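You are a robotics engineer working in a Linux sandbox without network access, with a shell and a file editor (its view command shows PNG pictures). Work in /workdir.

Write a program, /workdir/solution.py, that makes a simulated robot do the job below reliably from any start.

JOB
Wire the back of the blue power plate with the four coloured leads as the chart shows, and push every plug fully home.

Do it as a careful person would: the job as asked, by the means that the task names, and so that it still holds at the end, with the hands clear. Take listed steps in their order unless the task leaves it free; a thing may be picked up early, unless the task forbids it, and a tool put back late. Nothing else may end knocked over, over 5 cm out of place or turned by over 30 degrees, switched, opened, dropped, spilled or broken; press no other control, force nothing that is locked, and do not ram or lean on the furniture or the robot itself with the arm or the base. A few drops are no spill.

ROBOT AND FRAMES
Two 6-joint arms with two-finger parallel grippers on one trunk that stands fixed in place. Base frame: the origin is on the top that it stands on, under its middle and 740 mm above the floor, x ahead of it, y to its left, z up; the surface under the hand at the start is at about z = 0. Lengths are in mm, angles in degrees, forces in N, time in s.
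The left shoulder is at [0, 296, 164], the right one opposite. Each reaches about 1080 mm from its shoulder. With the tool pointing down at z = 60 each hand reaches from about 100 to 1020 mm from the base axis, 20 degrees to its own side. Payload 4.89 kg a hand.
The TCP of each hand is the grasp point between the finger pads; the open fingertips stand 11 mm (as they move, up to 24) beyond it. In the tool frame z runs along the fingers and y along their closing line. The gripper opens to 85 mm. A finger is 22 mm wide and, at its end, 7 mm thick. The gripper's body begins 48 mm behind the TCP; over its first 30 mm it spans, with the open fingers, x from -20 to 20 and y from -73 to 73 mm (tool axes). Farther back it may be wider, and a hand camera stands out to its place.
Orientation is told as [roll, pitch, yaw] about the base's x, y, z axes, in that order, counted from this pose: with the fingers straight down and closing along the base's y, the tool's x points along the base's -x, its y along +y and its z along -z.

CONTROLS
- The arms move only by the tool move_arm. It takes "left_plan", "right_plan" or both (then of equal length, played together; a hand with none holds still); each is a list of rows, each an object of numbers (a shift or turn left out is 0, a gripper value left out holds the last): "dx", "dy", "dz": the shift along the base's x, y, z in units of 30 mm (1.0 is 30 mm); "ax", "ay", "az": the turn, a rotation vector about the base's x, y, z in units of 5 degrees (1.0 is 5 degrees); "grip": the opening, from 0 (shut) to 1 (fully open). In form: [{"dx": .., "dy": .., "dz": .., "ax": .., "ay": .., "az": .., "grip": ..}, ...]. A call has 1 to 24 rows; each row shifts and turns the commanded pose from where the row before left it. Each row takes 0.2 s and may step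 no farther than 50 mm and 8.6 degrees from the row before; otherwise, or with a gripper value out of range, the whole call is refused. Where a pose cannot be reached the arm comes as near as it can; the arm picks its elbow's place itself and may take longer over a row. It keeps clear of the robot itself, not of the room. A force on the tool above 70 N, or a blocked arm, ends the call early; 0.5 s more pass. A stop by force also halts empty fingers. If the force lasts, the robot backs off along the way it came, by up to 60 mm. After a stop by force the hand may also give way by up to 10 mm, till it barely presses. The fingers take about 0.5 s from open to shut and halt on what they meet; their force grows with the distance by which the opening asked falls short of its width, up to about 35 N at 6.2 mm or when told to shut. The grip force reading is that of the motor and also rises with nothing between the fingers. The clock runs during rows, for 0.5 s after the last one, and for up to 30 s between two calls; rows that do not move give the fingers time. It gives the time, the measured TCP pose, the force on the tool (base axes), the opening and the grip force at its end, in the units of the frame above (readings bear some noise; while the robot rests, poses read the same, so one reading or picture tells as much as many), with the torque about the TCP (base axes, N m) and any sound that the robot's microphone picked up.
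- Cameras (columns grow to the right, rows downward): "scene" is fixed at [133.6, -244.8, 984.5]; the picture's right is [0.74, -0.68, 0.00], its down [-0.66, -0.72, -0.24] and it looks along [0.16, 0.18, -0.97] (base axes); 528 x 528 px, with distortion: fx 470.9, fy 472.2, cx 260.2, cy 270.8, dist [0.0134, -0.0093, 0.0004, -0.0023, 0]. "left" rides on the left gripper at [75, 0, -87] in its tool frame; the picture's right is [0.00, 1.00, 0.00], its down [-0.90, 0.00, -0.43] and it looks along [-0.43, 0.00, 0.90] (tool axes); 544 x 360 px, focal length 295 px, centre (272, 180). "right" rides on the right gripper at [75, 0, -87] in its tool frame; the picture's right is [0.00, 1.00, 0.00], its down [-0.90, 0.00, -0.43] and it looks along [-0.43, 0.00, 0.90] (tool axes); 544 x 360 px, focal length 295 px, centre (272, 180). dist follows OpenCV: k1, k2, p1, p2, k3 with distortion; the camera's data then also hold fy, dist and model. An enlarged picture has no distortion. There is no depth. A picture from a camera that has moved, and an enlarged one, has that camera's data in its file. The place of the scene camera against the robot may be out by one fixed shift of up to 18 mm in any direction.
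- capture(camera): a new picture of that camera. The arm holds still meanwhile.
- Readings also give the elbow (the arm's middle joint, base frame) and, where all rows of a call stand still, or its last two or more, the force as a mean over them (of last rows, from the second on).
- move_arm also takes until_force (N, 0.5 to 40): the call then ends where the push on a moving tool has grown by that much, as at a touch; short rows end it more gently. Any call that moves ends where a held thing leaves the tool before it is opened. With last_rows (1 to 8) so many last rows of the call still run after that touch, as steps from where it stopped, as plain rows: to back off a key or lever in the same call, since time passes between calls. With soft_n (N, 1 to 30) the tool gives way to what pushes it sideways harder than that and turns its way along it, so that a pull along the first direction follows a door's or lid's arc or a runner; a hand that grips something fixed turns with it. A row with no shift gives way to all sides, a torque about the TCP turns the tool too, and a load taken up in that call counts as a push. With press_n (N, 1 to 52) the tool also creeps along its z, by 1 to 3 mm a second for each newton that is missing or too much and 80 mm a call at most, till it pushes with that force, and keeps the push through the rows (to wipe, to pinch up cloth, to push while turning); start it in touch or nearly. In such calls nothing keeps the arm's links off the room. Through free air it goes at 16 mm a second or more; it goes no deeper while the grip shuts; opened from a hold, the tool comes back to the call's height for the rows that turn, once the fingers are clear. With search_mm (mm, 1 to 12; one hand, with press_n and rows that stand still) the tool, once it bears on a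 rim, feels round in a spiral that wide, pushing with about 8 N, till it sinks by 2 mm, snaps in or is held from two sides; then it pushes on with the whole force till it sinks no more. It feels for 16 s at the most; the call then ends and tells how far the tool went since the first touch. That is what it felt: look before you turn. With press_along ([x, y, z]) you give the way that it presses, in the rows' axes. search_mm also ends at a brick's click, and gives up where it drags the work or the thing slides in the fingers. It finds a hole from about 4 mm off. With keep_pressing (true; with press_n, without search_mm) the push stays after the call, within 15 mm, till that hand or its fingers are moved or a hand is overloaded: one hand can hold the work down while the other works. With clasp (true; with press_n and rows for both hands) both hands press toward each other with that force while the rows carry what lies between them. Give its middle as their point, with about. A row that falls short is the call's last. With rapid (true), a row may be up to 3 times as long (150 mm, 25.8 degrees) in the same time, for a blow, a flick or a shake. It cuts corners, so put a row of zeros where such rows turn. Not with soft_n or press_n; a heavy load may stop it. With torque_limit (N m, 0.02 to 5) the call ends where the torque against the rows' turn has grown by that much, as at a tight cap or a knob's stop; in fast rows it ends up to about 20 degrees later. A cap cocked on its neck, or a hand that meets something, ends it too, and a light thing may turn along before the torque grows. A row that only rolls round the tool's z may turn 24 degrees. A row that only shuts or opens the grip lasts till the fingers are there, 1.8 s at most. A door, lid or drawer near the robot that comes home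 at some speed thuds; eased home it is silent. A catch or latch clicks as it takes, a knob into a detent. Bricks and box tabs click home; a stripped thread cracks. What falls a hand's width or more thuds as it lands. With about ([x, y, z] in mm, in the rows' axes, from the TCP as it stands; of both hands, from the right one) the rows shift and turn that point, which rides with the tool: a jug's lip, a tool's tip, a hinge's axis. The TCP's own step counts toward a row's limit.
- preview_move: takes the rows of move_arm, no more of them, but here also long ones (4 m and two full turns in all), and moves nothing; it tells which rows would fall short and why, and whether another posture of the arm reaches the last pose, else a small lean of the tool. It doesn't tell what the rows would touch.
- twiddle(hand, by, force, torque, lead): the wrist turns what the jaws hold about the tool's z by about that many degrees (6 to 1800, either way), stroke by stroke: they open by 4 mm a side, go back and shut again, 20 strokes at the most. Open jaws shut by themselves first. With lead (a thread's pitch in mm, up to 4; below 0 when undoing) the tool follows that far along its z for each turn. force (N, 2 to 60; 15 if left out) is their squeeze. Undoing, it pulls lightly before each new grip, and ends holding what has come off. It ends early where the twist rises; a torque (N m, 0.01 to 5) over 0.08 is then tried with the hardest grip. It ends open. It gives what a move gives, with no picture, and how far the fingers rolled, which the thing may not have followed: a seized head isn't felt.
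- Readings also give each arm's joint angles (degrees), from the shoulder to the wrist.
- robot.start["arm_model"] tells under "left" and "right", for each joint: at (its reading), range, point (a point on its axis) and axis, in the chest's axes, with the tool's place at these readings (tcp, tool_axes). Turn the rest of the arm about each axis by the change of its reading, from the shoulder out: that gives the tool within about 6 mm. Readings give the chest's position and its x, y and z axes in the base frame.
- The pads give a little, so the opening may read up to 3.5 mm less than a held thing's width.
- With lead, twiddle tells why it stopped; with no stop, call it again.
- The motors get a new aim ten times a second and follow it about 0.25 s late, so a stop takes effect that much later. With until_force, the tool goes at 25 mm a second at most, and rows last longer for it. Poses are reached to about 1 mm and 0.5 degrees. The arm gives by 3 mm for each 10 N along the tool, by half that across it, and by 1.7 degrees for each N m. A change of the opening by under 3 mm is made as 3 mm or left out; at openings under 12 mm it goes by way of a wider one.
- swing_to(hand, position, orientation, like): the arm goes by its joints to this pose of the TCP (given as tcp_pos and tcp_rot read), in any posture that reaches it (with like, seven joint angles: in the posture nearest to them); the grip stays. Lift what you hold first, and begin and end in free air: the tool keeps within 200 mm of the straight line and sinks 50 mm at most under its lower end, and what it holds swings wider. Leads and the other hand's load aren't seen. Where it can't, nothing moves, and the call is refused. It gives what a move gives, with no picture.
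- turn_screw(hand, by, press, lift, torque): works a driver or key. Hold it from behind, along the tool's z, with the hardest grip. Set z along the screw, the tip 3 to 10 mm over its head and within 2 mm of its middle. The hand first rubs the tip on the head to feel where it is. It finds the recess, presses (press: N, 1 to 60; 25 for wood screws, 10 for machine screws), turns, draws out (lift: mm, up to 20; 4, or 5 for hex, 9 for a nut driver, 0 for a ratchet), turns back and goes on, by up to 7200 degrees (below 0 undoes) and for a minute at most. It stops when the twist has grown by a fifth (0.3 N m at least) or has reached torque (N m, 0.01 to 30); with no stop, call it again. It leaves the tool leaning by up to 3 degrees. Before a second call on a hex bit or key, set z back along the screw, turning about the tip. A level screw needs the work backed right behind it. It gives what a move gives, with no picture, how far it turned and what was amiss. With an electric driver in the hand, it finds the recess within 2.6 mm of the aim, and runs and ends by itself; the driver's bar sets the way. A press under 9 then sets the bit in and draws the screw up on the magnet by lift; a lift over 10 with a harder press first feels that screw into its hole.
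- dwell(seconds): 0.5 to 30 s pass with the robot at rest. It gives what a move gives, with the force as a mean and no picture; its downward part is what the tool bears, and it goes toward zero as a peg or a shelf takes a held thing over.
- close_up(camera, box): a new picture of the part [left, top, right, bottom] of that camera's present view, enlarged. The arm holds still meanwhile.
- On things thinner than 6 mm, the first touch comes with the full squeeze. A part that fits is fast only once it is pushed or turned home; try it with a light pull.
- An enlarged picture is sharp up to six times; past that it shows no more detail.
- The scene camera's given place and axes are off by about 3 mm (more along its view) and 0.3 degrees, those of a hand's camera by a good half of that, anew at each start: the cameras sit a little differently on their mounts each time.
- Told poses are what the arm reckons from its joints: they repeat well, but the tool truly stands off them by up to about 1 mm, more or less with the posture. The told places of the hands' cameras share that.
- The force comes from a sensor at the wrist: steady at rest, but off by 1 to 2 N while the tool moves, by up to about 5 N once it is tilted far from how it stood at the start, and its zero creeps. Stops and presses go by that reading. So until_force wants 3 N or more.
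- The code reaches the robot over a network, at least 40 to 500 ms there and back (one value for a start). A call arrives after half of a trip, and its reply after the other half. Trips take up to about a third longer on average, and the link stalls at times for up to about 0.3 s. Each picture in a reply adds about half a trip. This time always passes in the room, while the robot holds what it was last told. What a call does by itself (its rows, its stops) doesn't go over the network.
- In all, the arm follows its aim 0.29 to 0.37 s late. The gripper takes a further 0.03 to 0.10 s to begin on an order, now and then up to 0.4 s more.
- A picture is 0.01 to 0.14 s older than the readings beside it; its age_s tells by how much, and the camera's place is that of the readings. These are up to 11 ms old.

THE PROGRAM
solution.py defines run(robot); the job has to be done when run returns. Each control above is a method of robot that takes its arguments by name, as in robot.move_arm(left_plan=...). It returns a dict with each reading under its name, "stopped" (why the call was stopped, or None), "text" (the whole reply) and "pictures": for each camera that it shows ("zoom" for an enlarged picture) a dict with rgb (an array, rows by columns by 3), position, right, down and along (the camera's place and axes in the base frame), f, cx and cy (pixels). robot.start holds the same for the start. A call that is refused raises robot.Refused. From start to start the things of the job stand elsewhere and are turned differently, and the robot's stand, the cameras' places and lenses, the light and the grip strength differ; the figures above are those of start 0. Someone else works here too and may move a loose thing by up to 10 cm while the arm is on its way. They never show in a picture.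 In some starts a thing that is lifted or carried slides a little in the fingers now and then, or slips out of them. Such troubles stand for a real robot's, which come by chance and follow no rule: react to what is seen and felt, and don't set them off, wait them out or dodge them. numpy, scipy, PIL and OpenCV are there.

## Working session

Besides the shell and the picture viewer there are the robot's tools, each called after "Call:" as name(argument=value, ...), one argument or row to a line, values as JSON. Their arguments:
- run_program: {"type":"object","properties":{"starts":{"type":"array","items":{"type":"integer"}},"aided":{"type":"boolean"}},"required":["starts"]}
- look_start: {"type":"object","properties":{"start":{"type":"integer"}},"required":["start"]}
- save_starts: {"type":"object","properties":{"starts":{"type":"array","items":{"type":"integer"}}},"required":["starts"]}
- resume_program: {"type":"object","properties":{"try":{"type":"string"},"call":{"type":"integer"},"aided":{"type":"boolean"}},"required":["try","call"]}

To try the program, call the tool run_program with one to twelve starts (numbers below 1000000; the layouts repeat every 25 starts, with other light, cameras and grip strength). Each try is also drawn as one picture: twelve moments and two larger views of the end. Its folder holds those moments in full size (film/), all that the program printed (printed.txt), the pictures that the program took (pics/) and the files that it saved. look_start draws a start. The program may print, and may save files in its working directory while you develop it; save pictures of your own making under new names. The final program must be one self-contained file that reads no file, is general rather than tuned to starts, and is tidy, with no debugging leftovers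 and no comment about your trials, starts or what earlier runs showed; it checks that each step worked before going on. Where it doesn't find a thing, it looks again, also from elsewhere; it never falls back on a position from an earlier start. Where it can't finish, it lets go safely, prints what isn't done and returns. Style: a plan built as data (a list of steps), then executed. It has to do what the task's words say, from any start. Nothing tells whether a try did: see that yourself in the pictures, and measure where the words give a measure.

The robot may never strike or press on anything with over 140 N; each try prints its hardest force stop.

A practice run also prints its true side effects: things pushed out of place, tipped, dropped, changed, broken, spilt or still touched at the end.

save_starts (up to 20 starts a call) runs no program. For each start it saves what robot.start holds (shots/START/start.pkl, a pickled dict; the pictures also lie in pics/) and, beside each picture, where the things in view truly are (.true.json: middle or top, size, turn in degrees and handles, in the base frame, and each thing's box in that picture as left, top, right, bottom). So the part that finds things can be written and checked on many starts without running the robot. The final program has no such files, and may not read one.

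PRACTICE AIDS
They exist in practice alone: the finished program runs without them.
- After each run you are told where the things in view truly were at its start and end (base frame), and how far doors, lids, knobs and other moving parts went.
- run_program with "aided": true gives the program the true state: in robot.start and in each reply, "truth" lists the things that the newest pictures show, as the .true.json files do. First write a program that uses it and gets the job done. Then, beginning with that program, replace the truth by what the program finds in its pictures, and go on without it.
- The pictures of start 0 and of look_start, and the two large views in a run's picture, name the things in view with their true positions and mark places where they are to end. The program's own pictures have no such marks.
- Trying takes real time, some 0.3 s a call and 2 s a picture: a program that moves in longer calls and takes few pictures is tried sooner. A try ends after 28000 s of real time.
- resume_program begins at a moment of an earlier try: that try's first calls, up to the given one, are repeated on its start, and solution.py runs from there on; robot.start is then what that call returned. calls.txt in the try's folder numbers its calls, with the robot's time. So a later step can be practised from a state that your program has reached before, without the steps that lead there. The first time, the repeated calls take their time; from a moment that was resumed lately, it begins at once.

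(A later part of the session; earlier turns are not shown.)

```bash
cd /workdir/dev && cat m4_plug.py
```

```text
# ---------------------------------------------------------------- plugs
# A plug's frame sits in the middle of its body: x runs out along the pin, y out along the boot.

BODY = np.array([9.0, 7.0, 6.0])            # half sizes
PIN_TIP = np.array([19.0, 0.0, 0.0])
BOOT_X, BOOT_RADIUS = -1.0, 3.0


def plug_parts():
    ring = np.array([heading(a)[:2] for a in range(0, 360, 20)])
    rounding = 1.3 * unit([[1, 0, 0], [0, 1, 0], [0, 0, 1], [1, 1, 0], [1, 0, 1], [0, 1, 1], [1, 1, 1]])

    def sleeve(radius, stations):
        return np.array([[BOOT_X + radius * c, y, radius * s] for y in stations for c, s in ring])

    return {"body": np.vstack([sign * (BODY - 1.3 + rounding) for sign in box_corners((-1, -1, -1), (1, 1, 1))]),
            "boot": sleeve(BOOT_RADIUS, (7.0, 12.0)),
            "pin": np.array([[x, r * c, r * s] for x, r in ((9, 2.0), (17.6, 2.0), (19, 1.0)) for c, s in ring]),
            "cord": sleeve(2.2, (12.0, 15.0))}


PARTS = plug_parts()
FLAT_TURNS = [turn(a * UP) @ turn([flip, 0, 0]) for a in range(0, 360, 15) for flip in (0, 180)]
ANY_TURNS = [turn(a * UP) @ turn([0, dip, 0]) @ turn([roll, 0, 0]) for a in range(0, 360, 24)
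             for dip, step in ((0, 30), (30, 36), (-30, 36), (60, 60), (-60, 60), (90, 360), (-90, 360))
             for roll in range(0, 360, step)]


class Plug:
    """A plug as it was seen: its pose, and which share of each part's outline showed in the pictures."""

    def __init__(self, colour, frame, shown):
        self.colour, self.frame, self.shown = colour, frame, shown
        self.position = frame[:3, 3]
        self.lowest = apply(frame, np.vstack([PARTS["body"], PARTS["pin"]]))[:, 2].min()
        self.score = (0.45 * shown["body"] + 0.2 * shown["boot"] + 0.2 * shown["pin"] + 0.15 * shown["colour"]
                      - 0.2 * ramp(self.lowest, -3, -12))


class Patch:
    """The part of a picture around a plug, prepared for matching the plug's outline."""

    SCALE = 5.0

    def __init__(self, view, colour, point):
        self.view, self.coarse = view.crop(point, 36, self.SCALE), view.crop(point, 36, 1.25)
        self.mask = self.view.mask(colour)
        self.coarse_mask = np.where(self.coarse.hidden, 0.5, self.coarse.mask(colour)).astype(np.float32)
        self.tone = np.log(self.view.rgb.astype(np.float32) + 25)
        self.hidden = self.view.hidden.astype(np.float32)

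    def blob(self):
        """The pixel in the middle of the nearest area of this colour that is thicker than a cord."""
        solid = ((self.mask > 0.5) & (self.view.hidden == 0)).astype(np.uint8)
        for gap in (2.4,):
            thick = cv2.morphologyEx(solid, cv2.MORPH_CLOSE, disk(gap * self.SCALE))
            thick = cv2.morphologyEx(thick, cv2.MORPH_OPEN, disk(4.6 * self.SCALE))
            middles = cv2.connectedComponentsWithStats(thick)[3][1:]
            if len(middles):
                return middles[np.argmin(np.linalg.norm(middles - len(solid) / 2, axis=1))]
        return None

    def overlap(self, frame):
        shape = np.zeros(self.coarse_mask.shape, np.uint8)
        self.coarse.paint(shape, apply(frame, np.vstack([PARTS["boot"], PARTS["cord"]])), 2)
        self.coarse.paint(shape, apply(frame, PARTS["body"]))
        return float((shape * (self.coarse_mask - 0.5)).sum())

    def outline(self, frame):
        """Points on the visible outline with their outward normals in the picture and their part's name."""
        hulls = {}
        for name, points in PARTS.items():
            points = apply(frame, points)
            pixels = self.view.project(points)
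            order = cv2.convexHull(pixels.astype(np.float32), returnPoints=False)[:, 0]
            edges = np.roll(pixels[order], -1, axis=0) - pixels[order]
            hulls[name] = points[order], pixels[order], edges, unit(edges[:, ::-1] * [1, -1])
        found = []
        for name in ("body", "boot", "pin"):
            corners, _, edges, normals = hulls[name]
            run = np.concatenate([[0], np.cumsum(np.linalg.norm(edges, axis=1))])
            along = np.interp(np.arange(2, run[-1], self.SCALE), run, np.arange(len(run)))
            edge, part = along.astype(int), (along % 1)[:, None]
            points = corners[edge] * (1 - part) + corners[(edge + 1) % len(corners)] * part
            pixels = self.view.project(points)
            free = self.view.sample(self.hidden, pixels + 2 * normals[edge], 1.0) < 0.1
            for other, (_, their_pixels, _, their_normals) in hulls.items():
                if other != name:
                    free &= (pixels @ their_normals.T - (their_pixels * their_normals).sum(axis=1)).max(axis=1) > 1.5
            found.append((points[free], normals[edge][free], np.full(free.sum(), name, "U4")))
        return [np.concatenate(column) for column in zip(*found)]

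    def edges(self, frame, span):
        """For each outline point, how far along its normal the best edge lies (pixels) and how clear it is."""
        points, normals, names = self.outline(frame)
        if not len(points):
            return points, normals, names, np.zeros(0), np.zeros(0)
        half = max(2, int(round(span * self.SCALE)))
        steps = np.arange(-half - 4, half + 5)
        pixels = self.view.project(points)[:, None] + steps[None, :, None] * normals[:, None]
        aside = 1.5 * normals[:, None, ::-1] * [1, -1]
        tone = (self.view.sample(self.tone, pixels + aside) + self.view.sample(self.tone, pixels - aside)) / 2
        mask = self.view.sample(self.mask, pixels)
        step = np.linalg.norm(tone[:, 4:-2] - tone[:, 2:-4], axis=2)
        sided = (0.15 + 0.85 * mask[:, :-6]) * (1 - 0.5 * mask[:, 6:])
        sided[names == "pin"] = 1.0
        step[self.view.sample(self.hidden, pixels, 1.0)[:, 3:-3] > 0.1] = 0.0
        strength = np.sqrt(step) * sided
        weighed = strength * np.exp(-0.5 * (steps[3:-3] / (1.2 * half)) ** 2)
        best, rows = 1 + weighed[:, 1:-1].argmax(axis=1), np.arange(len(points))
        before, peak, after = (strength[rows, best + k] for k in (-1, 0, 1))
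        offset = steps[3:-3][best] + np.clip(0.5 * (after - before) / np.maximum(2 * peak - before - after, 1e-3), -0.5, 0.5)
        return points, normals, names, offset, ramp(step[rows, best], 0.04, 0.2) * sided[rows, best]


def refine_plug(patches, colour, frame, spans, stiffness=(0.03, 3.0)):
    """Gauss-Newton fit of the outline to the edges, held weakly (per mm, per radian) to where it began.

    Each picture may also slide a little, since the cameras' places are not known exactly.
    """
    start, slides = frame, np.zeros((len(patches), 3))
    hold = np.concatenate([np.repeat(stiffness, 3), np.full(slides.size, 4.0)])
    damping = np.concatenate([np.repeat([0.3, 20.0], 3), np.zeros(slides.size)])
    for span in spans:
        matrix = np.diag(hold + span * damping)
        vector = hold * np.concatenate([start[:3, 3] - frame[:3, 3], np.radians(turn_between(frame, start)), -slides.ravel()])
        for k, patch in enumerate(patches):
            points, normals, _, offset, clear = patch.edges(shifted(frame, slides[k]), span)
            camera = patch.view.camera
            local = (points - camera[:3, 3]) @ camera[:3, :3]
            push = np.column_stack([normals, -(normals * local[:, :2]).sum(axis=1) / local[:, 2]]) @ camera[:3, :3].T
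            slope = np.zeros((len(points), len(hold)))
            slope[:, :3] = slope[:, 6 + 3 * k:9 + 3 * k] = push
            slope[:, 3:6] = np.cross(points - frame[:3, 3], push)
            error = offset / patch.SCALE
            weight = clear / (1 + (error / (0.1 + 0.3 * span)) ** 2)
            matrix, vector = matrix + slope.T @ (slope * weight[:, None]), vector + slope.T @ (weight * error)
        change = np.linalg.solve(matrix, vector)
        frame = pose(frame[:3, 3] + change[:3], turn(np.degrees(change[3:6])) @ frame[:3, :3])
        slides = slides + change[6:].reshape(-1, 3)
    return judge_plug(patches, colour, frame, slides)


def judge_plug(patches, colour, frame, slides):
    edges = [patch.edges(shifted(frame, slide), 0.4) for patch, slide in zip(patches, slides)]
    names, clear = (np.concatenate([e[k] for e in edges]) for k in (2, 4))
    shown = {}
    for name, usual in (("body", 20), ("boot", 9), ("pin", 19)):
        count = (names == name).sum()
        missing = max(0, usual * len(patches) - count)
        shown[name] = (clear[names == name].sum() + 0.25 * missing) / (count + missing)
    inner = apply(frame, np.vstack([box_corners(-BODY * k, BODY * k) for k in (0.35, 0.75)]))
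    seen = np.concatenate([p.view.sample(p.mask, p.view.project(inner))[p.view.shows(inner)] for p in patches])
    shown["colour"] = seen.sum() / (len(seen) + 0.5)
    return Plug(colour, frame, shown)


def track_plug(views, colour, frame, stiffness=(0.03, 3.0)):
    """The plug's pose, where it is known to within a few mm."""
    patches = [Patch(view, colour, frame[:3, 3]) for view in views]
    fits = [refine_plug(patches, colour, frame, spans + (1.2, 0.8, 0.5, 0.5), stiffness) for spans in ((), (4, 3, 2))]
    return max(fits, key=lambda plug: plug.score)


def fit_plug(views, colour, near):
    """The pose of the plug near a point, whichever way it is turned; None if nothing is there."""
    patches = [Patch(view, colour, near) for view in views]
    blobs = [(patch, patch.blob()) for patch in patches]
    patches, pixels = [p for p, blob in blobs if blob is not None], [blob for _, blob in blobs if blob is not None]
    if not patches:
        return None
    middle = triangulate([p.view for p in patches], pixels, patches[0].view.on_level(pixels[0], near[2]))
    starts = []
    for turns, most in ((FLAT_TURNS, 4), (ANY_TURNS, 16)):
        frames = [pose(middle, axes) for axes in turns]
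        for frame in sorted(frames, key=lambda frame: -sum(patch.overlap(frame) for patch in patches)):
            if len(starts) < most and all(np.trace(frame[:3, :3].T @ other[:3, :3]) < 2.6 for other in starts):
                starts.append(frame)
    rough = [refine_plug(patches, colour, frame, (3, 2, 1.5, 1, 0.7)) for frame in starts]
    rough.sort(key=lambda plug: -plug.score)
    twins = [plug.frame for plug in rough[:4]] + [rough[0].frame @ pose(axes=turn([0, a, 0])) for a in range(45, 360, 45)]
    return max((refine_plug(patches, colour, frame, (2, 1.5, 1.2, 0.8, 0.5, 0.5)) for frame in twins), key=lambda plug: plug.score)
```

```bash
cd /workdir/dev && cat m5_hand.py
```

```text
# ---------------------------------------------------------------- hands

OPEN = 85.0


class Setback(Exception):
    """A step did not work out."""


def finger_reach(opening):
    """How far the fingertips stand beyond the TCP."""
    return 24.0 - 57.0 + np.sqrt(57.0 ** 2 - (opening / 2 - 5.6) ** 2)


def finger_boxes(opening):
    """Boxes around the finger on the tool's +y side, from the pad back to the palm."""
    tip, gap = finger_reach(opening), opening / 2
    return np.array([[(-11, gap, tip - 38), (11, gap + 7.3, tip)],
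                     [(-8, gap + 6, tip - 40), (8, gap + 13.5, tip - 6)],
                     [(-14, gap - 2, tip - 50), (14, gap + 26, tip - 37)],
                     [(-15, gap - 2, tip - 64), (15, gap + 38, tip - 47)],
                     [(-19, min(gap, 12), -90), (19, 62, -39 if opening < 45 else -46)],
                     [(-19, min(gap, 12), -90), (19, 74, -52)]])


@functools.cache
def hand_skin(opening):
    """Points on the hand's surface in the tool frame, with room to spare that grows away from the fingertips."""
    finger = np.vstack([box_skin(low - spare, high + spare, 8)
                        for (low, high), spare in zip(finger_boxes(opening), (0.8, 1.2, 3, 3, 4, 4))])
    return np.vstack([finger, finger * [1, -1, 1], box_skin((-62, -21, -133), (-30, 21, -75), 10),
                      box_skin((-40, -40, -130), (40, 40, -75), 12), box_skin((35, -25, -130), (104, 25, -77), 10)])


class Hand:
    """One arm with its gripper and camera. All hands share one dict of the latest readings."""

    def __init__(self, robot, name, readings):
        self.robot, self.name, self.readings = robot, name, readings
        self.arm = Arm(readings["arm_model"][name], np.array(readings["chest position"]))
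        self.aim = self.tcp
        self.lens = readings["pictures"][name]
        self.mount = inverse(self.tcp) @ camera_of(self.lens)
        self.trim, self.cast, self.plate = np.eye(4), np.zeros(2), None

    @property
    def tcp(self):
        axes = Rotation.from_euler("xyz", self.readings[self.name + "_tcp_rot"], degrees=True).as_matrix()
        return pose(self.readings[self.name + "_tcp_pos"], axes @ TOOL_DOWN)

    @property
    def joints(self):
        return np.delete(self.readings[self.name + "_joint angles"], 2)

    @property
    def opening(self):
        return self.readings[self.name + "_opening"]

    def rows(self, poses):
        return [dict(zip(("dx", "dy", "dz", "ax", "ay", "az"),
                         map(float, np.concatenate([(end[:3, 3] - start[:3, 3]) / 30, turn_between(start, end) / 5]))))
                for start, end in zip([self.aim] + poses, poses)]

    def send(self, rows, **options):
        reply = self.robot.move_arm(**{self.name + "_plan": rows}, **options)
        self.readings.update(reply)
        trace_move(self, rows, options, reply)  #D
        return reply

    def follow(self, path, pace=1.0, opening=None, **options):
        """Move through the poses of a path. Returns whether the hand got to its end."""
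        steps = subdivide([self.aim] + path, 47 * pace, 8.2 * pace) + [path[-1]]
        if pace > 1:
            options["rapid"] = True
        for first in range(0, len(steps), 24):
            poses = steps[first:first + 24]
            rows = self.rows(poses)
            if opening is not None:
                rows[0]["grip"] = opening / OPEN
            stopped = self.send(rows, **options)["stopped"]
            if stopped or distance(self.tcp[:3, 3], poses[-1][:3, 3]) > 6 * max(pace, 1):
                self.aim = self.tcp
                return False
            self.aim = poses[-1]
        return True

    def creep(self, target, force):
        """Move gently and exactly to a pose close by, unless the push on the tool grows by this force."""
        for _ in range(2):
            if not self.follow([target @ inverse(self.tcp) @ self.aim], 0.2, until_force=force):
                return False
            if distance(apply(self.tcp, 30 * UP), apply(target, 30 * UP)) < 0.6:
                break
        return True

    def can_reach(self, path):
        """Ask the robot itself whether the arm can go along a path."""
        picks = np.unique(np.linspace(len(path) - 1, 0, 24).round().astype(int))
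        try:
            reply = self.robot.preview_move(**{self.name + "_plan": self.rows([path[k] for k in picks])})
        except self.robot.Refused:
            return False
        note("preview", {k: v for k, v in reply.items() if k not in ("pictures", "truth")})  #D
        return not any("fall short" in key for key in reply)

    def grip(self, opening):
        self.send([{"grip": opening / OPEN}])
        return self.opening

    def picture(self, point=None, width=None):
        """A view from the hand's camera, enlarged to so many mm around a point if one is given."""
        if point is None:
            shot = self.robot.capture(camera=self.name)["pictures"][self.name]
        else:
            whole = View(self.lens["rgb"], self.tcp @ self.mount @ self.trim, self.lens["f"], (self.lens["cx"], self.lens["cy"]))
            size = np.array(whole.hidden.shape[::-1], float)
            half = size / 2 * np.clip(width * whole.scale(point) / size[1], 1 / 6, 1)
            middle = np.clip(whole.project(point), half, size - half)
            box = [float(edge) for edge in (*(middle - half), *(middle + half))]
            shot = self.robot.close_up(camera=self.name, box=box)["pictures"]["zoom"]
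        view = View(shot["rgb"], camera_of(shot) @ self.trim, shot["f"], (shot["cx"] - 0.5, shot["cy"] - 0.5), self.cast)
        for (low, high), side in itertools.product(finger_boxes(self.opening), (-1, 1)):
            view.paint(view.hidden, apply(self.tcp, box_corners(low - 0.7, high + 0.7) * [1, side, 1]))
        trace_view(self, view, shot)  #D
        return view


# ---------------------------------------------------------------- keeping clear

TALL, LOW = 275.0, 85.0         # heights allowed for standing sheets and for other things on the bench
SIDE_LIMIT = 670.0              # the arms stay to the right of this y
TRUNK = np.array([(0, 0, 20, 52), (0, 0, 60, 52), (35, 0, 100, 38), (-60, 0, 100, 45)]
                 + [(14 - 0.21 * z, 0, z, 30) for z in range(120, 1000, 40)], float)


def arm_spheres(arm, joints):
    """Spheres (x, y, z, radius) around an arm: its shoulder, its long links, its wrist and its hand."""
    tcp, (base, shoulder, elbow, forearm, wrist, knuckle, centre) = arm.links(joints)
    inward, link = unit(shoulder - base), unit(centre - knuckle)

    def tube(start, end, radius, count):
        return np.column_stack([start + np.outer(np.arange(count) / (count - 1), end - start), np.full(count, radius)])

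    hand = np.array([(0, 0, 5, 25), (0, 35, -55, 38), (0, -35, -55, 38), (-10, 0, -105, 48), (79, 0, -100, 30)], float)
    hand[:, :3] = apply(tcp, hand[:, :3])
    return (np.vstack([tube(base - 130 * UP, base + 10 * UP, 68, 4), tube(base + 50 * inward, shoulder + 10 * inward, 64, 3)]),
            np.vstack([tube(shoulder, elbow, 52, 10)[2:], tube(elbow + 10 * inward, forearm, 62, 4), tube(forearm, wrist, 42, 10)[:-2]]),
            np.vstack([tube(forearm, wrist, 42, 10)[-2:], tube(wrist - 15 * inward, knuckle, 43, 5),
                       tube(knuckle - 15 * link, centre, 43, 4), tube(centre - 15 * tcp[:3, 2], centre + 100 * tcp[:3, 2], 43, 4)]),
            hand)


class Room:
    """The heights of the things on the bench, and the ways around them for the hand at work."""

    CELL, CORNER = 2.0, np.array([-400.0, -1300.0])

    def __init__(self, hands):
        self.hands = hands
        self.cells = lattice(self.CORNER[0] + self.CELL * np.arange(750), self.CORNER[1] + self.CELL * np.arange(1100), [0])[:, :, 0]
        self.ground = np.where(self.cells[..., 0] > 380, TALL, LOW)
        self.rests = {hand: pose([450, -540 * hand.arm.side, 420], TOOL_DOWN) for hand in hands}
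        self.rests[hands[1]] = pose([330, -760, 420], turn(-30 * UP) @ TOOL_DOWN)
        self.others = {hand: np.vstack([TRUNK, *arm_spheres(other.arm, other.arm.joints(self.rests[other]))])
                       for hand, other in zip(hands, hands[::-1])}

    def height(self, points):
        index = np.rint((np.asarray(points)[..., :2] - self.CORNER) / self.CELL).astype(int)
        index = np.clip(index, 0, np.array(self.ground.shape) - 1)
        return self.ground[index[..., 0], index[..., 1]]

    def add_box(self, frame, low, high):
        corners = apply(frame, box_corners(low, high))
        outline = cv2.convexHull(np.rint(8 * (corners[:, 1::-1] - self.CORNER[::-1]) / self.CELL).astype(np.int32))
        inside = cv2.fillConvexPoly(np.zeros(self.ground.shape, np.uint8), outline, 1, shift=3) > 0
        self.ground[inside] = np.maximum(self.ground[inside], corners[:, 2].max())

    def posture(self, hand, tcp, opening):
        """The joint angles for a pose, or None if the arm cannot stand there clear of everything."""
        joints = hand.arm.joints(tcp)
        if joints is None or np.any(joints < hand.arm.limits[:, 0] + 6) or np.any(joints > hand.arm.limits[:, 1] - 6):
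            return None
        if not 22 < joints[2] < 155 or abs(joints[4] - 90) > 68:
            return None
        skin = apply(tcp, hand_skin(round(opening)))
        if np.any(skin[:, 2] < self.height(skin)):
            return None
        shoulder, links, wrist, palm = arm_spheres(hand.arm, joints)
        moving = np.vstack([links, wrist])
        skin = (moving[:, None, :3] + (moving[:, None, 3:] + 14) * BALL).reshape(-1, 3)
        if np.any(skin[:, 2] < self.height(skin)) or max(skin[:, 1].max(), palm[:, 1].max() + 40) > SIDE_LIMIT:
            return None
        for mine, theirs, spare in ((np.vstack([moving, palm]), self.others[hand], 18), (palm, np.vstack([shoulder, links]), 10),
                                    (wrist, np.vstack([shoulder, links[:8]]), 10)):
            if np.any(cdist(mine[:, :3], theirs[:, :3]) < mine[:, 3:] + theirs[:, 3] + spare):
                return None
        return joints

    def passable(self, hand, path, opening):
        last = hand.arm.joints(path[0])
        for step in subdivide(path, 22, 7):
            joints = self.posture(hand, step, opening)
            if joints is None or (last is not None and np.abs(joints - last).max() > 40):
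                return False
            last = joints
        return True

    def in_sight(self, hand, joints, eye, point):
        spheres = np.vstack([self.others[hand], *arm_spheres(hand.arm, joints)[:2]])
        line = point + np.outer(np.linspace(0.15, 1, 30), eye - point)
        return bool(np.all(gap_to_segment(spheres[:, :3], eye, point) > spheres[:, 3] + 18) and np.all(line[:, 2] > self.height(line)))

    def route(self, hand, start, end, opening):
        """A clear path between two poses, as direct as may be; None if there is none."""
        def raised(tcp, level, upright):
            if upright:
                tcp = turned_about(tcp, tcp[:3, 3], turn_onto(tcp[:3, 2], -UP))
            return shifted(tcp, UP * max(0, level - tcp[2, 3]))

        for level, upright in ((150, False), (150, True), (260, False), (260, True), (360, False), (360, True)):
            rise = [start, raised(start, min(level, 150) if upright else level, False), raised(start, level, upright)]
            sink = [raised(end, level, upright), raised(end, min(level, 150) if upright else level, False), end]
            swing = joint_path(hand.arm, rise[-1], sink[0])
            if swing and self.passable(hand, rise + swing + sink, opening):
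                return without_repeats(rise + swing + sink)
        return None


def joint_path(arm, start, end):
    """Poses from one pose to another with the joints turning evenly; empty if one is out of reach."""
    first, last = arm.joints(start), arm.joints(end)
    if first is None or last is None:
        return []
    count = 1 + int(np.abs(last - first).max() / 14)
    return [arm.links(first + (last - first) * (k + 1) / count)[0] for k in range(count)]


def without_repeats(path):
    return [end for start, end in zip(path, path[1:]) if not np.allclose(start, end, atol=1e-3)] or path[-1:]
```

```bash
cd /workdir/dev && cat m6_plate.py m7_survey.py
```

```text
# ---------------------------------------------------------------- the plate
# The plate's frame lies on the bench under its middle, with x running from the inlet to the socket.

SOCKET_TOP = 50.0
TERMINALS = {name: np.array([x, y, SOCKET_TOP]) for name, (x, y) in {
    "inlet L": (-88, 32), "inlet E": (-88, 0), "inlet N": (-88, -32), "switch IN": (-12, 18), "switch OUT": (-12, -18),
    "socket E": (72, 18), "socket L": (56, -16), "socket N": (88, -16)}.items()}
HOLES = np.array(list(TERMINALS.values()))
PLATE_BOXES = [((-135, -62, 0), (135, 62, 8)), ((-135, -40, 0), (135, 40, 26)), ((-120, -52, 0), (120, 52, 30)),
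               ((-135, -22, 0), (135, 22, 33)), ((-110, -45, 0), (-74, 45, 50)), ((-29, -38, 0), (5, 38, 50)),
               ((39, -37, 0), (105, 37, 50))]


def brass_match(view, frame, radius, step, square):
    """How well each place around a frame's origin matches a terminal's brass collar, and the places' x and y."""
    axis, near = (step * np.arange(-round(r / step), round(r / step) + 1) for r in (radius + 8, 8))
    x, y = np.abs(np.meshgrid(near, near))
    collar = ramp(np.maximum(x, y) if square else np.hypot(x, y) - 0.7, 6.5, 5.5) * ramp(np.hypot(x, y), 2.3, 3.3)
    gold = np.clip(chroma_of(view.rgb)[..., 1], -0.2, 0.9)
    match = cv2.matchTemplate(view.flatten(gold, frame, axis, axis, 0), collar.astype(np.float32), cv2.TM_CCOEFF_NORMED)
    return match, axis[len(near) // 2:-(len(near) // 2)]


def blue_middle(view):
    """The middle of the largest deep blue patch on the bench, or None."""
    xs, ys = np.arange(50, 750, 4.0), np.arange(-1000, 700, 4.0)
    blue = view.flatten(view.mask("blue") * (1 - view.hidden), np.eye(4), xs, ys, 30)
    share = cv2.GaussianBlur(blue, (0, 0), 18)
    i, j = np.unravel_index(share.argmax(), share.shape)
    return np.array([xs[i], ys[j], SOCKET_TOP]) if share[i, j] > 0.02 else None


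def find_plate(view):
    """The plate's frame from the pattern of its terminals, or None."""
    middle = blue_middle(view)
    if middle is None:
        return None
    match, axis = brass_match(view, pose(middle), 180, 1.0, False)
    peaks = np.argwhere((match > 0.5) & (match == ndimage.maximum_filter(match, 15)))
    peaks = middle[:2] + axis[peaks[np.argsort(-match[tuple(peaks.T)])[:24]]]
    best, plate = 4.0, None
    for (a, b), (c, d) in itertools.product(itertools.permutations(peaks[:12], 2), itertools.combinations(HOLES[:, :2], 2)):
        if distance(c, d) > 60 and abs(distance(a, b) - distance(c, d)) < 4:
            axes = turn(UP * (bearing(b - a) - bearing(d - c)))
            frame = pose([*((a + b) / 2 - axes[:2, :2] @ (c + d) / 2), 0], axes)
            hits = ramp(cdist(apply(frame, HOLES)[:, :2], peaks).min(axis=1), 6, 1).sum()
            if hits > best:
                best, plate = hits, frame
    return plate


def terminal_pixel(view, plate, hole, radius=7):
    """Where a bare terminal shows in a view, or None if it is covered or out of sight."""
    frame = plate @ pose(hole)
    if not view.shows(apply(frame, box_corners((-8, -8, 0), (8, 8, 0)))).all():
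        return None
    match, axis = brass_match(view, frame, radius, 0.25, True)
    if match.max() < 0.8:
        return None
    i, j = ndimage.center_of_mass(np.maximum(0, match - match.max() + 0.04))
    return view.project(apply(frame, [axis[0] + 0.25 * i, axis[0] + 0.25 * j, 0]))


def calibrate(views, plate):
    """The plate's frame and how the camera truly sits on its mount, from the terminals seen from several sides."""
    seen = [(k, hole, terminal_pixel(view, plate, hole, 15)) for k, view in enumerate(views) for hole in HOLES]
    seen = [sighting for sighting in seen if sighting[2] is not None]
    if len(seen) < 8:
        raise Setback("too few terminals show")
    spread = np.concatenate([[2.5] * 3, [0.25] * 3, [30, 30, 0.7, 0.1, 0.1, 10], [0.35] * (3 * len(views))])

    def unpack(x):
        return pose(x[:3], turn(x[3:6])), plate @ pose(x[6:9], turn(x[9:12])), x[12:].reshape(-1, 3)

    def errors(x):
        trim, frame, slides = unpack(x)
        back = [view.camera @ inverse(trim) @ inverse(view.camera) @ frame for view in views]
        misses = np.array([views[k].project(apply(back[k], hole) + slides[k]) - pixel for k, hole, pixel in seen]) / 0.25
        return np.concatenate([(misses / (1 + misses ** 2 / 9) ** 0.25).ravel(), x / spread])

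    result = least_squares(errors, np.zeros(len(spread)), x_scale=spread)
    note("calibration", len(seen), result.x, "rms", 0.25 * np.std(result.fun[:2 * len(seen)]))  #D
    return unpack(result.x)[:2]


# ---------------------------------------------------------------- the bench around the plate

COLOURS = ("red", "yellow", "black", "green")
CHART_HALF_WIDTH, CHART_SLOPE, CHART_HEIGHT = 210.0, 1.8, 265.0
BLOCK = ((-40, -34, 0), (40, 34, 14.5))     # the wooden block beyond each end of the plate
BLOCK_HOLES = [(x, y) for x in (-22, 22) for y in (-20, 20)]


def bench_cast(views, plate):
    """A camera's colour cast, from the bare wood beside the plate."""
    spots = apply(plate, lattice(range(-150, 151, 10), (-115, -100, -85, 85, 100, 115), [0]).reshape(-1, 3))
    tints = [view.sample(chroma_of(view.rgb), view.project(spots))[view.shows(spots)] for view in views]
    return np.median(np.vstack(tints), axis=0) - WOOD_CHROMA


def mosaic(views, images, frame, xs, ys, height):
    """The mean of several views' images on a level of a frame, and how many views show each cell."""
    shown = [1 - view.flatten(view.hidden, frame, xs, ys, height, 1.0) for view in views]
    total = sum(share * view.flatten(image, frame, xs, ys, height) for share, view, image in zip(shown, views, images))
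    return total / np.maximum(sum(shown), 0.5), sum(shown)


def darkness(view, size):
    """How much darker than their surroundings the things under so many pixels across are, from 0 to 1."""
    light = cv2.GaussianBlur(view.rgb, (0, 0), 0.7).max(axis=2).astype(np.float32) + 12
    return 1 - light / cv2.morphologyEx(light, cv2.MORPH_CLOSE, disk(size / 2))


def find_chart(views, plate):
    """The frame at the middle of the chart's foot, with y pointing away from the plate."""
    xs, ys, best = np.arange(-420, 380, 4.0), np.arange(85, 330, 2.0), (-np.inf, None)
    whites = [view.mask("white") for view in views]
    for angle in range(-14, 15):
        frame = plate @ pose(axes=turn(angle * UP))
        white = mosaic(views, whites, frame, xs, ys, 0)[0]
        edge = ndimage.correlate1d(white, [-1] * 6 + [1] * 6, axis=1)
        edge = ndimage.gaussian_filter1d(ndimage.uniform_filter1d(edge, int(CHART_HALF_WIDTH / 2), axis=0), 2, axis=0)
        i, j = np.unravel_index(edge.argmax(), edge.shape)
        best = max(best, (edge[i, j], frame @ pose([xs[i], ys[j] - 2, 0])), key=lambda option: option[0])
    return best[1]


def find_block(views, plate, end):
    """The frame of the wooden block at one end of the plate, from its four holes."""
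    xs, ys = end * 205 + np.arange(-60, 61.0), np.arange(-65, 66.0)
    dark = cv2.GaussianBlur(mosaic(views, [darkness(view, 9) for view in views], plate, xs, ys, BLOCK[1][2])[0], (0, 0), 1.2)
    ring = disk(7).copy()
    ring[2:-2, 2:-2] &= 1 - disk(5)
    dots = np.clip(dark - cv2.dilate(dark, ring), 0, 0.25)
    score = cv2.GaussianBlur(sum(ndimage.shift(dots, hole, order=0) for hole in BLOCK_HOLES), (0, 0), 1.5)
    i, j = np.unravel_index(score.argmax(), score.shape)
    return plate @ pose([xs[i], ys[j], 0])


def clutter_heights(views, plate, xs, ys):
    """How high things other than the leads can stand on the bench, given where the views see bare wood."""
    bare = []
    for view in views:
        leads = cv2.dilate(np.max([view.mask(colour) for colour in COLOURS if colour != "black"], axis=0), disk(1))
        bare.append(np.maximum(cv2.GaussianBlur(view.mask("wood"), (0, 0), 0.8), leads) > 0.5)
    heights, standing = np.zeros((len(xs), len(ys))), True
    for level in np.arange(0, LOW, LOW / 10):
        share, count = mosaic(views, bare, plate, xs, ys, level)
        solid = ((share * count < 0.6) & (count > 1.5)).astype(np.uint8)
        standing = standing & (cv2.morphologyEx(solid, cv2.MORPH_OPEN, disk(5 if level == 0 else 2)) > 0)
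        heights[standing] = level + LOW / 10
        standing = cv2.dilate(standing.astype(np.uint8), disk(2)) > 0
    return cv2.dilate(heights, disk(1))


def bench_scale(view):
    return view.scale(view.on_level(np.array(view.hidden.shape[::-1]) / 2, 10))


def place_on_rays(view, pixels, others, top):
    """For each pixel, the point on its ray that best meets the marked pixels of other views, and the miss in mm.

    others pairs each view with its map of distances to the marked pixels. The miss is NaN where none shows the ray.
    """
    heights = np.arange(2, top, 1.5)
    points = np.stack([view.on_level(pixels, height) for height in heights], axis=1)
    total = count = 0
    for other, distances in others:
        spots = other.project(points)
        shown = other.sample(other.hidden, spots, 1.0) < 0.5
        total, count = total + shown * np.minimum(other.sample(distances, spots), 6), count + shown
    miss = (total + 0.6) / (count + 0.3) + np.zeros(points.shape[:2])
    best, rows = (miss + 0.006 * heights).argmin(axis=1), np.arange(len(pixels))
    return points[rows, best], miss[rows, best]


def distances_to(marks, view):
    return cv2.distanceTransform(1 - marks, cv2.DIST_L2, 3) / bench_scale(view)


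def lead_points(views, colour):
    """Points on the lead of this colour, a few mm apart."""
    marks = []
    for view in views:
        scale = bench_scale(view)
        if colour == "black":
            coloured = cv2.dilate(np.max([view.mask(other) for other in ("red", "yellow", "green")], axis=0), disk(1.5 * scale))
            mark = (darkness(view, 9 * scale) > 0.3) & (view.mask("blue") < 0.5) & (coloured < 0.3)
            mark &= (view.mask("black") > 0.3) | (view.mask("wood") < 0.7)
        else:
            mark = view.mask(colour) > 0.5
        mark = (mark & (view.hidden == 0)).astype(np.uint8)
        marks.append(cv2.morphologyEx(mark, cv2.MORPH_OPEN, disk(1.2 * scale - 0.3)) if scale > 1.3 else mark)
    maps, found = [distances_to(mark, view) for mark, view in zip(marks, views)], [np.zeros((0, 3))]
    for view, mark in zip(views, marks):
        depth = cv2.distanceTransform(mark, cv2.DIST_L2, 3)
        pixels = np.argwhere((mark > 0) & (depth > cv2.dilate(depth, disk(1)) - 0.5))[:, ::-1]
        pixels = pixels[np.unique(pixels // max(1, 2.5 * bench_scale(view)), axis=0, return_index=True)[1]][:20000]
        if len(pixels):
            points, miss = place_on_rays(view, pixels, [pair for pair in zip(views, maps) if pair[0] is not view], 125)
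            found.append(points[miss < 1.0])
    points = np.vstack(found)
    points = points[np.unique(np.round(points / 2.5), axis=0, return_index=True)[1]]
    return points[cKDTree(points).query_ball_point(points, 9, return_length=True) >= 6] if len(points) else points


def plug_spots(views, colour):
    """Places that may hold a plug of this colour, each with the share of the views that agree on it."""
    marks, middles = [], []
    for view in views:
        scale = bench_scale(view)
        solid = ((cv2.GaussianBlur(view.mask(colour), (0, 0), scale) > 0.5) & (view.hidden == 0)).astype(np.uint8)
        depth = cv2.GaussianBlur(cv2.distanceTransform(solid, cv2.DIST_L2, 5), (0, 0), 1.5 * scale) / scale
        peaks = (depth > 4.0) & (depth < 10.5) & (depth >= cv2.dilate(depth, disk(9 * scale)))
        labels = cv2.connectedComponents((depth > 3.6).astype(np.uint8))[1]
        peaks &= np.bincount(labels.ravel())[labels] < 420 * scale ** 2
        marks.append(cv2.dilate(peaks.astype(np.uint8), disk(2 * scale)))
        middles.append(np.argwhere(peaks)[:, ::-1])
    maps, found = [distances_to(mark, view) for mark, view in zip(marks, views)], []
    for view, pixels in zip(views, middles):
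        if len(pixels):
            found += zip(*place_on_rays(view, pixels, [pair for pair in zip(views, maps) if pair[0] is not view], 85))
    spots = []
    for point, _ in sorted(found, key=lambda sighting: sighting[1]):
        if all(distance(point, spot) > 14 for spot, _ in spots):
            votes = [view.sample(gaps, view.project(point[None]))[0] < 5 for view, gaps in zip(views, maps) if view.shows(point)[0]]
            spots.append((point, sum(votes) / (len(votes) + 1)))
    return spots
```

```bash
cd /workdir/dev && cat m9_job.py x1.py dev_trace.py build.py load.py t4.py
```

```text
# ---------------------------------------------------------------- the job

class Rig:
    """The robot as a whole: one hand works, travels and looks while the other rests."""

    def __init__(self, robot):
        readings = dict(robot.start)
        self.robot, self.hands = robot, [Hand(robot, name, readings) for name in HANDS]
        self.room, self.hand = Room(self.hands), None

    def clear_start(self):
        for hand in self.hands:
            high = shifted(hand.aim, UP * max(0, 420 - hand.aim[2, 3]))
            hand.follow([high, high] + joint_path(hand.arm, high, self.room.rests[hand]), 1.5)

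    def travel(self, hand, target, opening=OPEN):
        """Bring an empty hand to a pose, after the other one has gone to rest. Returns whether it got there."""
        if self.hand not in (None, hand) and not self.rest():
            return False
        self.hand = hand
        path = self.room.route(hand, hand.aim, target, opening)
        if path is None and hand.aim[2, 3] < 300:
            self.rise(hand)
            path = self.room.route(hand, hand.aim, target, opening)
        return path is not None and hand.follow(with_pauses(hand.aim, path), 1.8, opening)

    def rise(self, hand):
        """Draw a hand up and away from wherever it is."""
        ways = [hand.aim @ pose(-40 * UP), shifted(hand.aim, 40 * UP)]
        clear = [way for way in ways if self.room.posture(hand, way, hand.opening) is not None]
        hand.follow((clear or ways)[-1:], 0.6)
        higher = shifted(hand.aim, 80 * UP)
        if self.room.passable(hand, [hand.aim, higher], hand.opening):
            hand.follow([higher])

    def rest(self):
        done = self.hand is None or any(self.travel(self.hand, self.room.rests[self.hand]) for _ in range(2))
        self.hand = None if done else self.hand
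        return done

    def viewpoints(self, hand, point, span, cost):
        """Clear poses that aim the camera at a point, the handiest first. cost(ray, yaw) rates each outlook."""
        now, options = hand.arm.joints(hand.aim), []
        rays = [turn(tilt * heading(a)) @ -UP for tilt, step in ((0, 360), (14, 60), (28, 30), (42, 30), (55, 30))
                for a in range(0, 360, step)]
        for ray, yaw, stretch in itertools.product(rays, range(-180, 180, 30), (1, 1.35, 1.8)):
            price = cost(ray, yaw) + 4 * (stretch - 1)
            if price < 12:
                tcp = pose(point - span * stretch * ray, axes_from(ray, heading(yaw + 90))) @ inverse(hand.mount)
                joints = hand.arm.joints(tcp)
                if joints is not None:
                    options.append((price + (0 if now is None else np.linalg.norm(joints - now) / 200), tcp))
        for price, tcp in sorted(options, key=lambda option: option[0]):
            joints = self.room.posture(hand, tcp, OPEN)
            if joints is not None and tcp[2, 3] > 125 and self.room.in_sight(hand, joints, (tcp @ hand.mount)[:3, 3], point):
                yield price, tcp

    def look(self, hands, point, span, cost, width=None):
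        """A picture of a point from about this far away, by whichever of these hands is best placed; or None."""
        options = [(price + 1.5 * (hand is not self.hand), hand, tcp) for hand in hands
                   for price, tcp in itertools.islice(self.viewpoints(hand, point, span, cost), 3)]
        for _, hand, tcp in sorted(options, key=lambda option: option[0]):
            if self.travel(hand, tcp):
                return self.picture(hand, None if width is None else point, width)
        return None

    def picture(self, hand, point=None, width=None):
        view = hand.picture(point, width)
        view.hide_spheres(np.vstack([self.room.others[hand], *arm_spheres(hand.arm, hand.joints)[:2]]))
        return view

    def look_around(self, hands, point, span, width):
        """Up to three pictures of a point: from above and from two sides."""
        views, rays = [], []

        def cost(ray, _):
            price = abs(angle_between(ray, -UP) - (28 if rays else 0)) / 10
            price += sum(max(0, 26 - angle_between(ray, other)) / 2 for other in rays)
            return price + (25 * max(0, 0.18 - abs(np.linalg.det([ray, *rays]))) if len(rays) == 2 else 0)

        for _ in range(3):
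            view = self.look(hands, point, span, cost, width)
            if view is not None:
                views.append(view)
                rays.append(unit(point - view.camera[:3, 3]))
        return views


def with_pauses(start, path):
    """The path with a halt at each sharp corner, so that the arm does not cut it."""
    result = []
    for before, here, after in zip([start] + path, path, path[1:] + path[-1:]):
        inward, outward = here[:3, 3] - before[:3, 3], after[:3, 3] - here[:3, 3]
        sharp = here is not after and np.linalg.norm(inward) > 5 and angle_between(inward, outward) > 40
        result += [here] * (1 + sharp)
    return result

def run(robot):
    rig = Rig(robot); rig.clear_start()
    shot = robot.capture(camera="scene")["pictures"]["scene"]
    guess = blue_middle(View(shot["rgb"], camera_of(shot), shot["f"], (shot["cx"], shot["cy"])))
    note("guess", guess)
    view = rig.look(rig.hands, guess, 420, lambda ray, yaw: angle_between(ray, -UP) / 10 + abs(yaw) / 60)
    plate = find_plate(view); note("plate", plate[:3, 3], bearing(plate[:, 0]))
    local = apply(inverse(plate), rig.room.cells)
    rig.room.ground = np.clip((local[..., 1] - 110) * 1.7, LOW, TALL)
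    for hand in sorted(rig.hands, key=lambda h: h is not rig.hand):
        views, yaws = [], []
        for k in range(4):
            def cost(ray, yaw):
                return abs(angle_between(ray, -UP) - (28 if k else 0)) / 12 + sum(max(0, 90 - abs(wrap(yaw - bearing(v.camera[:, 1])))) / 20 + max(0, 30 - angle_between(ray, v.camera[:3, 2])) / 10 for v in views)
            v = rig.look([hand], apply(plate, SOCKET_TOP * UP), 260, cost, 230)
            if v is not None: views.append(v)
        try:
            hand.trim, hand.plate = calibrate(views, plate); note(hand.name, hand.plate[:3, 3], bearing(hand.plate[:, 0]))
        except Setback as e:
            note(e); continue
        dump(hand.name, (hand.trim, hand.plate, hand.mount))
        hand.grip(14); rig.picture(hand, apply(hand.tcp, 24 * UP), 50); hand.grip(85)
        if hand.name == "right":
            for u, v in ((230, 110), (230, -60), (0, -60), (0, 110), (-230, 110), (-230, -60)):
                rig.look([hand], apply(plate, (u, v, 0)), 440, lambda ray, yaw: angle_between(ray, -UP) / 8 + abs(wrap(yaw - bearing(plate[:, 1]))) / 40)
            for u, d in ((-130, (0.4, 1, -0.8)), (130, (-1, 0.5, -0.8)), (130, (0.5, 1, -0.8)), (-130, (1, 0, -0.8))):
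                rig.look([hand], apply(plate, (u, 0, 20)), 330, lambda ray, yaw: angle_between(ray, plate[:3, :3] @ d) / 5, 200)
    rig.rest()

import pickle as _pickle, time as _time
np.set_printoptions(precision=2, suppress=True, linewidth=220)
_state = {"n": 0, "calls": 0, "clock": 0.0, "t0": _time.time(), "views": []}
def note(*a):
    with open("log.txt", "a") as f:
        print("%6.1f c%d w%d" % (_state["clock"], _state["calls"], _time.time() - _state["t0"]), *[round(float(x), 2) if isinstance(x, (float, np.floating)) else x for x in a], file=f)
def trace_move(hand, rows, options, reply):
    _state["calls"] += 1; _state["clock"] = reply["clock"]; h = hand.name
    extra = [l for l in reply["text"].split("\n") if not l.startswith(("left_", "right_", "chest", "clock", "stops so far")) and "joints allow" not in l]
    note("   mv", h[0], len(rows), {k: v for k, v in options.items() if k != "rapid"} or "", reply[h + "_tcp_pos"], reply[h + "_tcp_rot"], "F", reply[h + "_ft_force"], reply[h + "_ft_torque"], "o", reply[h + "_opening"], *extra)
def trace_view(hand, view, shot):
    _state["calls"] += 1; view.id = _state["n"]; _state["n"] += 1
    note("   view", view.id, hand.name, view.camera[:3, 3], view.camera[:3, 2], round(view.focal))
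    _state["views"].append((view, hand.name, hand.tcp, hand.opening, hand.trim.copy(), _state.get("truth")))
    flush_views(1)
def flush_views(keep=0):
    while len(_state["views"]) > keep:
        view, name, tcp, opening, trim, truth = _state["views"].pop(0)
        _pickle.dump(dict(png=cv2.imencode(".png", view.rgb)[1], hidden=cv2.imencode(".png", view.hidden)[1], camera=view.camera, focal=view.focal, centre=view.centre, cast=view.cast, hand=name, tcp=tcp, opening=opening, trim=trim, truth=truth), open("v%03d.pkl" % view.id, "wb"))
def dump(name, data):
    _pickle.dump(data, open(name + ".pkl", "wb"))
class _Spy:
    def __init__(self, robot): self._r = robot
    def __getattr__(self, k):
        a = getattr(self._r, k)
        if k in ("capture", "close_up"):
            def f(**kw):
                o = a(**kw); _state["truth"] = o.get("truth"); return o
            return f
        if k == "preview_move": _state["calls"] += 1
        return a
_run = run
def run(robot):
    try:
        _run(_Spy(robot))
    finally:
        flush_views(); note("cpu", _time.process_time())
import glob,sys,re
src=''.join(open(f).read() for f in sorted(glob.glob('/workdir/dev/m[0-9]*_*.py')))
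args=sys.argv[1:]
if 'final' in args:
    src=''.join(l for l in src.splitlines(True) if not l.rstrip().endswith('#D'))
    src=re.sub(r'\n{4,}','\n\n\n',src)
else:
    for a in args: src+=open(a).read()
    src+=open('/workdir/dev/dev_trace.py').read()
compile(src,'solution.py','exec')
open('/workdir/solution.py','w').write(src); print(len(src.splitlines()),'lines')
import glob,pickle,time,sys,json
for _f in sorted(glob.glob('/workdir/dev/m[0-9]*_*.py')): exec(compile(open(_f).read(),_f,'exec'))
from tools import sheet,pic
np.set_printoptions(precision=2,suppress=True,linewidth=200)
def note(*a): print(*[round(float(x), 2) if isinstance(x, (float, np.floating)) else x for x in a])
def trace_move(*a): pass
def trace_view(*a): pass
def dump(*a): pass
def rundir(r): return glob.glob('/workdir/runs/'+r)[0]
def getview(r,k):
    d=pickle.load(open(rundir(r)+'/v%03d.pkl'%k,'rb'))
    v=View(cv2.imdecode(d['png'],1),d['camera'],d['focal'],d['centre'],d['cast'],cv2.imdecode(d['hidden'],0)); v.d=d; v.id=k
    return v
def shown(v):
    im=v.rgb.copy(); im[v.hidden>0]=im[v.hidden>0]*0.7+np.array([0,0,70]); return im
def tcp_of(st,h): return pose(st[h+'_tcp_pos'],Rotation.from_euler('xyz',st[h+'_tcp_rot'],degrees=True).as_matrix()@TOOL_DOWN)
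def oldview(f,cast=None):
    p,o=pic(f); st=o['st']; h=min(HANDS,key=lambda h:distance(st[h+'_tcp_pos'],p['position']))
    if cast is None: cast=np.median(chroma_of(p['rgb'][:220]).reshape(-1,2),0)-WOOD_CHROMA
    v=View(p['rgb'],camera_of(p),p['f'],(p['cx']-.5,p['cy']-.5),cast)
    for (low, high), side in itertools.product(finger_boxes(st[h+'_opening']), (-1, 1)):
        v.paint(v.hidden, apply(tcp_of(st,h), box_corners(low - 0.7, high + 0.7) * [1, side, 1]))
    v.hand=h; v.o=o
    return v
def draw(view,plug,near=None,size=200,r=24):
    P=Patch(view,plug.colour if plug else 'red',plug.position if plug else near); im=P.view.rgb.copy()
    im[P.view.hidden>0]=im[P.view.hidden>0]*0.7+np.array([0,0,70])
    if plug:
        pts,n,names,off,cl=P.edges(plug.frame,0.4)
        for q,c in zip(P.view.project(pts),cl): cv2.circle(im,tuple(np.round(q).astype(int)),1,(0,255,255) if c>0.5 else (255,0,255),-1)
    k=int((36-r)*5); im=im[k:len(im)-k,k:len(im)-k]
    return cv2.resize(im,(size,size),interpolation=cv2.INTER_AREA)
from load import *
def chart_face(chart): return apply(chart,[(x,y*CHART_HEIGHT/CHART_SLOPE,y*CHART_HEIGHT) for x in (-212,212) for y in (0,1)])
def prep(views,plate,chart,colour):
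    out=[]
    for v in views:
        w=View(v.rgb,v.camera,v.focal,v.centre,v.cast,v.hidden.copy()); w.paint(w.hidden,chart_face(chart))
        if colour=='black':
            m=np.zeros_like(w.hidden)
            for k,(lo,hi) in enumerate(PLATE_BOXES):
                if k<2: w.paint(m,apply(plate,box_corners(np.subtract(lo,(2,2,0)),np.add(hi,(2,2,0)))))
                else: w.paint(m,apply(plate,box_corners((lo[0]+1,lo[1]+1,30),np.subtract(hi,(1,1,0)))),0)
            w.hidden|=m
        if colour in('black','yellow'):
            r=3.5 if colour=='black' else 7
            for h in HOLES: w.paint(w.hidden,apply(plate,h+box_corners((-r,-r,0),(r,r,0))))
        out.append(w)
    return out
ims=[]
for r in sys.argv[1:]:
    if r.startswith('013'):
        views=[getview(r,k) for k in range(6,12)]; plate=pickle.load(open(rundir(r)+'/right.pkl','rb'))[1]
        c=bench_cast(views,plate)
        for v in views: v.cast=c
        T={(t['name'],tuple(np.round(np.array(t['centre'])/9))):t for v in views for t in v.d['truth']}.values()
    else:
        views=[oldview(f) for f in sorted(glob.glob(rundir(r)+'/s?.pkl'))]; plate=find_plate(views[3]); T=pickle.load(open(rundir(r)+'/truth.pkl','rb'))
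        for v in views:
            v.cast=bench_cast([v],plate); p=find_plate(v); v.camera=shifted(v.camera,plate[:3,3]-p[:3,3])
    t0=time.time(); chart=find_chart(views,plate); t1=time.time()
    c=[t for t in T if t['name']=='wiring chart']
    print(r,'chart',apply(inverse(chart),c[0]['centre']) if c else None,round(bearing(chart[:,0])-c[0]['yaw'],1) if c else '')
    xs,ys=np.arange(-520,520,2.),np.arange(-340,260,2.)
    im=np.dstack([mosaic(views,[v.rgb[...,k] for v in views],plate,xs,ys,5)[0] for k in range(3)]).astype(np.uint8)
    H=clutter_heights(prep(views,plate,chart,'red'),plate,xs,ys); t2=time.time()
    im=cv2.resize(im.transpose(1,0,2)[::-1],None,fx=1.6,fy=1.6); Hs=cv2.resize(H.T[::-1],None,fx=1.6,fy=1.6,interpolation=0)
    px=lambda p:tuple(np.round((apply(inverse(plate),p)[:2]*[1,-1]+[521,259])*.8).astype(int))
    for lv,c in ((1,(255,255,255)),(30,(255,160,0)),(60,(255,0,255))): cv2.drawContours(im,cv2.findContours((Hs>lv).astype(np.uint8),cv2.RETR_LIST,cv2.CHAIN_APPROX_NONE)[0],-1,c)
    for e in (-1,1):
        B=find_block(views,plate,e); cv2.polylines(im,[np.array([px(p) for p in apply(B,box_corners(*BLOCK))[[1,3,7,5]]])],1,(0,255,255))
    cv2.line(im,px(apply(chart,(-210,0,0))),px(apply(chart,(210,0,0))),(0,255,255))
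    for colour,c in zip(COLOURS,[(255,0,0),(255,255,0),(0,0,255),(0,255,0)]):
        vs=prep(views,plate,chart,colour); pts=lead_points(vs,colour); sp=plug_spots(vs,colour)
        for p in pts: cv2.circle(im,px(p),0,c,-1)
        tr=[t['centre'] for t in T if t['name']==colour+' plug']
        print('  ',colour,len(pts),len(tr),[(round(s,2),round(min([distance(p,t) for t in tr]+[999]))) for p,s in sorted([(p,float(s)) for p,s in sp],key=lambda x:-x[1])][:9])
        for p,s in sp: cv2.circle(im,px(p),12,c,2 if s>.45 else 1)
    print('   t',round(t1-t0,1),round(t2-t1,1),round(time.time()-t2,1)); ims.append(im)
sheet(ims,'../v/a.png',2)
```

```bash
cd /workdir && ls runs; ls runs/013_start0; cat dev/show.py dev/tools.py; cat start0/pics/000_scene.true.json 2>/dev/null | head -c 1500; ls shots/0 shots/0/pics
```

```text
003_start0
004_start0
005_start0
006_start15
006_start17
006_start2
006_start20
006_start3
006_start8
007_start17
008_start0
009_start0
010_start0
011_start0
012_start0
013_start0
013_start10
013_start17
013_start21
013_start3
013_start8
calls.txt
film
film.png
left.pkl
log.txt
pics
printed.txt
right.pkl
solution.py
v000.pkl
v001.pkl
v002.pkl
v003.pkl
v004.pkl
v005.pkl
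v006.pkl
v007.pkl
v008.pkl
v009.pkl
v010.pkl
v011.pkl
v012.pkl
v013.pkl
v014.pkl
v015.pkl
v016.pkl
v017.pkl
v018.pkl
v019.pkl
v020.pkl
from load import *
r=sys.argv[1]; ids=[]
for a in sys.argv[2:]:
    ids+=list(range(int(a.split('-')[0]),int(a.split('-')[-1])+1))
import os
ids=[k for k in ids if os.path.exists(rundir(r)+'/v%03d.pkl'%k)]
ims=[shown(getview(r,k)) for k in ids]; cols=3 if len(ims)<=9 else 4 if len(ims)<=20 else 6
f=3/cols
sheet([cv2.resize(i,None,fx=f,fy=f,interpolation=cv2.INTER_AREA) for i in ims],'/workdir/v/a.png',cols,ids)
import pickle,numpy as np,cv2
from PIL import Image
def pic(path):
    o=pickle.load(open(path,'rb'))
    return list(o['pictures'].values())[0],o
def sheet(ims,path,cols=3,labels=None):
    h=max(i.shape[0] for i in ims); w=max(i.shape[1] for i in ims)
    rows=(len(ims)+cols-1)//cols
    S=np.zeros((rows*h,cols*w,3),np.uint8)
    for k,i in enumerate(ims):
        i=np.ascontiguousarray(i).copy()
        if labels: cv2.putText(i,str(labels[k]),(4,16),0,0.55,(255,0,255),2)
        S[k//cols*h:k//cols*h+i.shape[0],k%cols*w:k%cols*w+i.shape[1]]=i
    Image.fromarray(S).save(path)
def ray(p,u,v):
    d=p['right']*(u-p['cx'])/p['f']+p['down']*(v-p['cy'])/p.get('fy',p['f'])+p['along']
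    return np.array(p['position'],float),d
def onz(p,u,v,z):
    o,d=ray(p,u,v); return o+d*(z-o[2])/d[2]
def proj(p,X):
    d=np.asarray(X,float)-p['position']; z=d@p['along']
    return np.stack([p['cx']+p['f']*(d@p['right'])/z,p['cy']+p.get('fy',p['f'])*(d@p['down'])/z],-1)
def tri(rays):
    A=np.zeros((3,3)); b=np.zeros(3)
    for o,d in rays:
        d=d/np.linalg.norm(d); M=np.eye(3)-np.outer(d,d); A+=M; b+=M@o
    X=np.linalg.solve(A,b)
    return X,[np.linalg.norm(np.cross(X-o,d/np.linalg.norm(d))) for o,d in rays]
shots/0:
pics
start.pkl

shots/0/pics:
000_left.json
000_left.png
000_left.true.json
000_right.json
000_right.png
000_right.true.json
000_scene.json
000_scene.png
000_scene.true.json
```

View /workdir/start0/pics/000_scene.png

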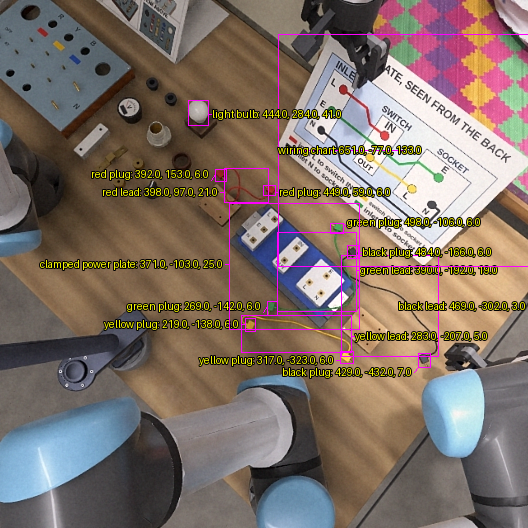

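```bash
cd /workdir/dev && python3 show.py 013_start0 6-14
```

```text
(no output)
```

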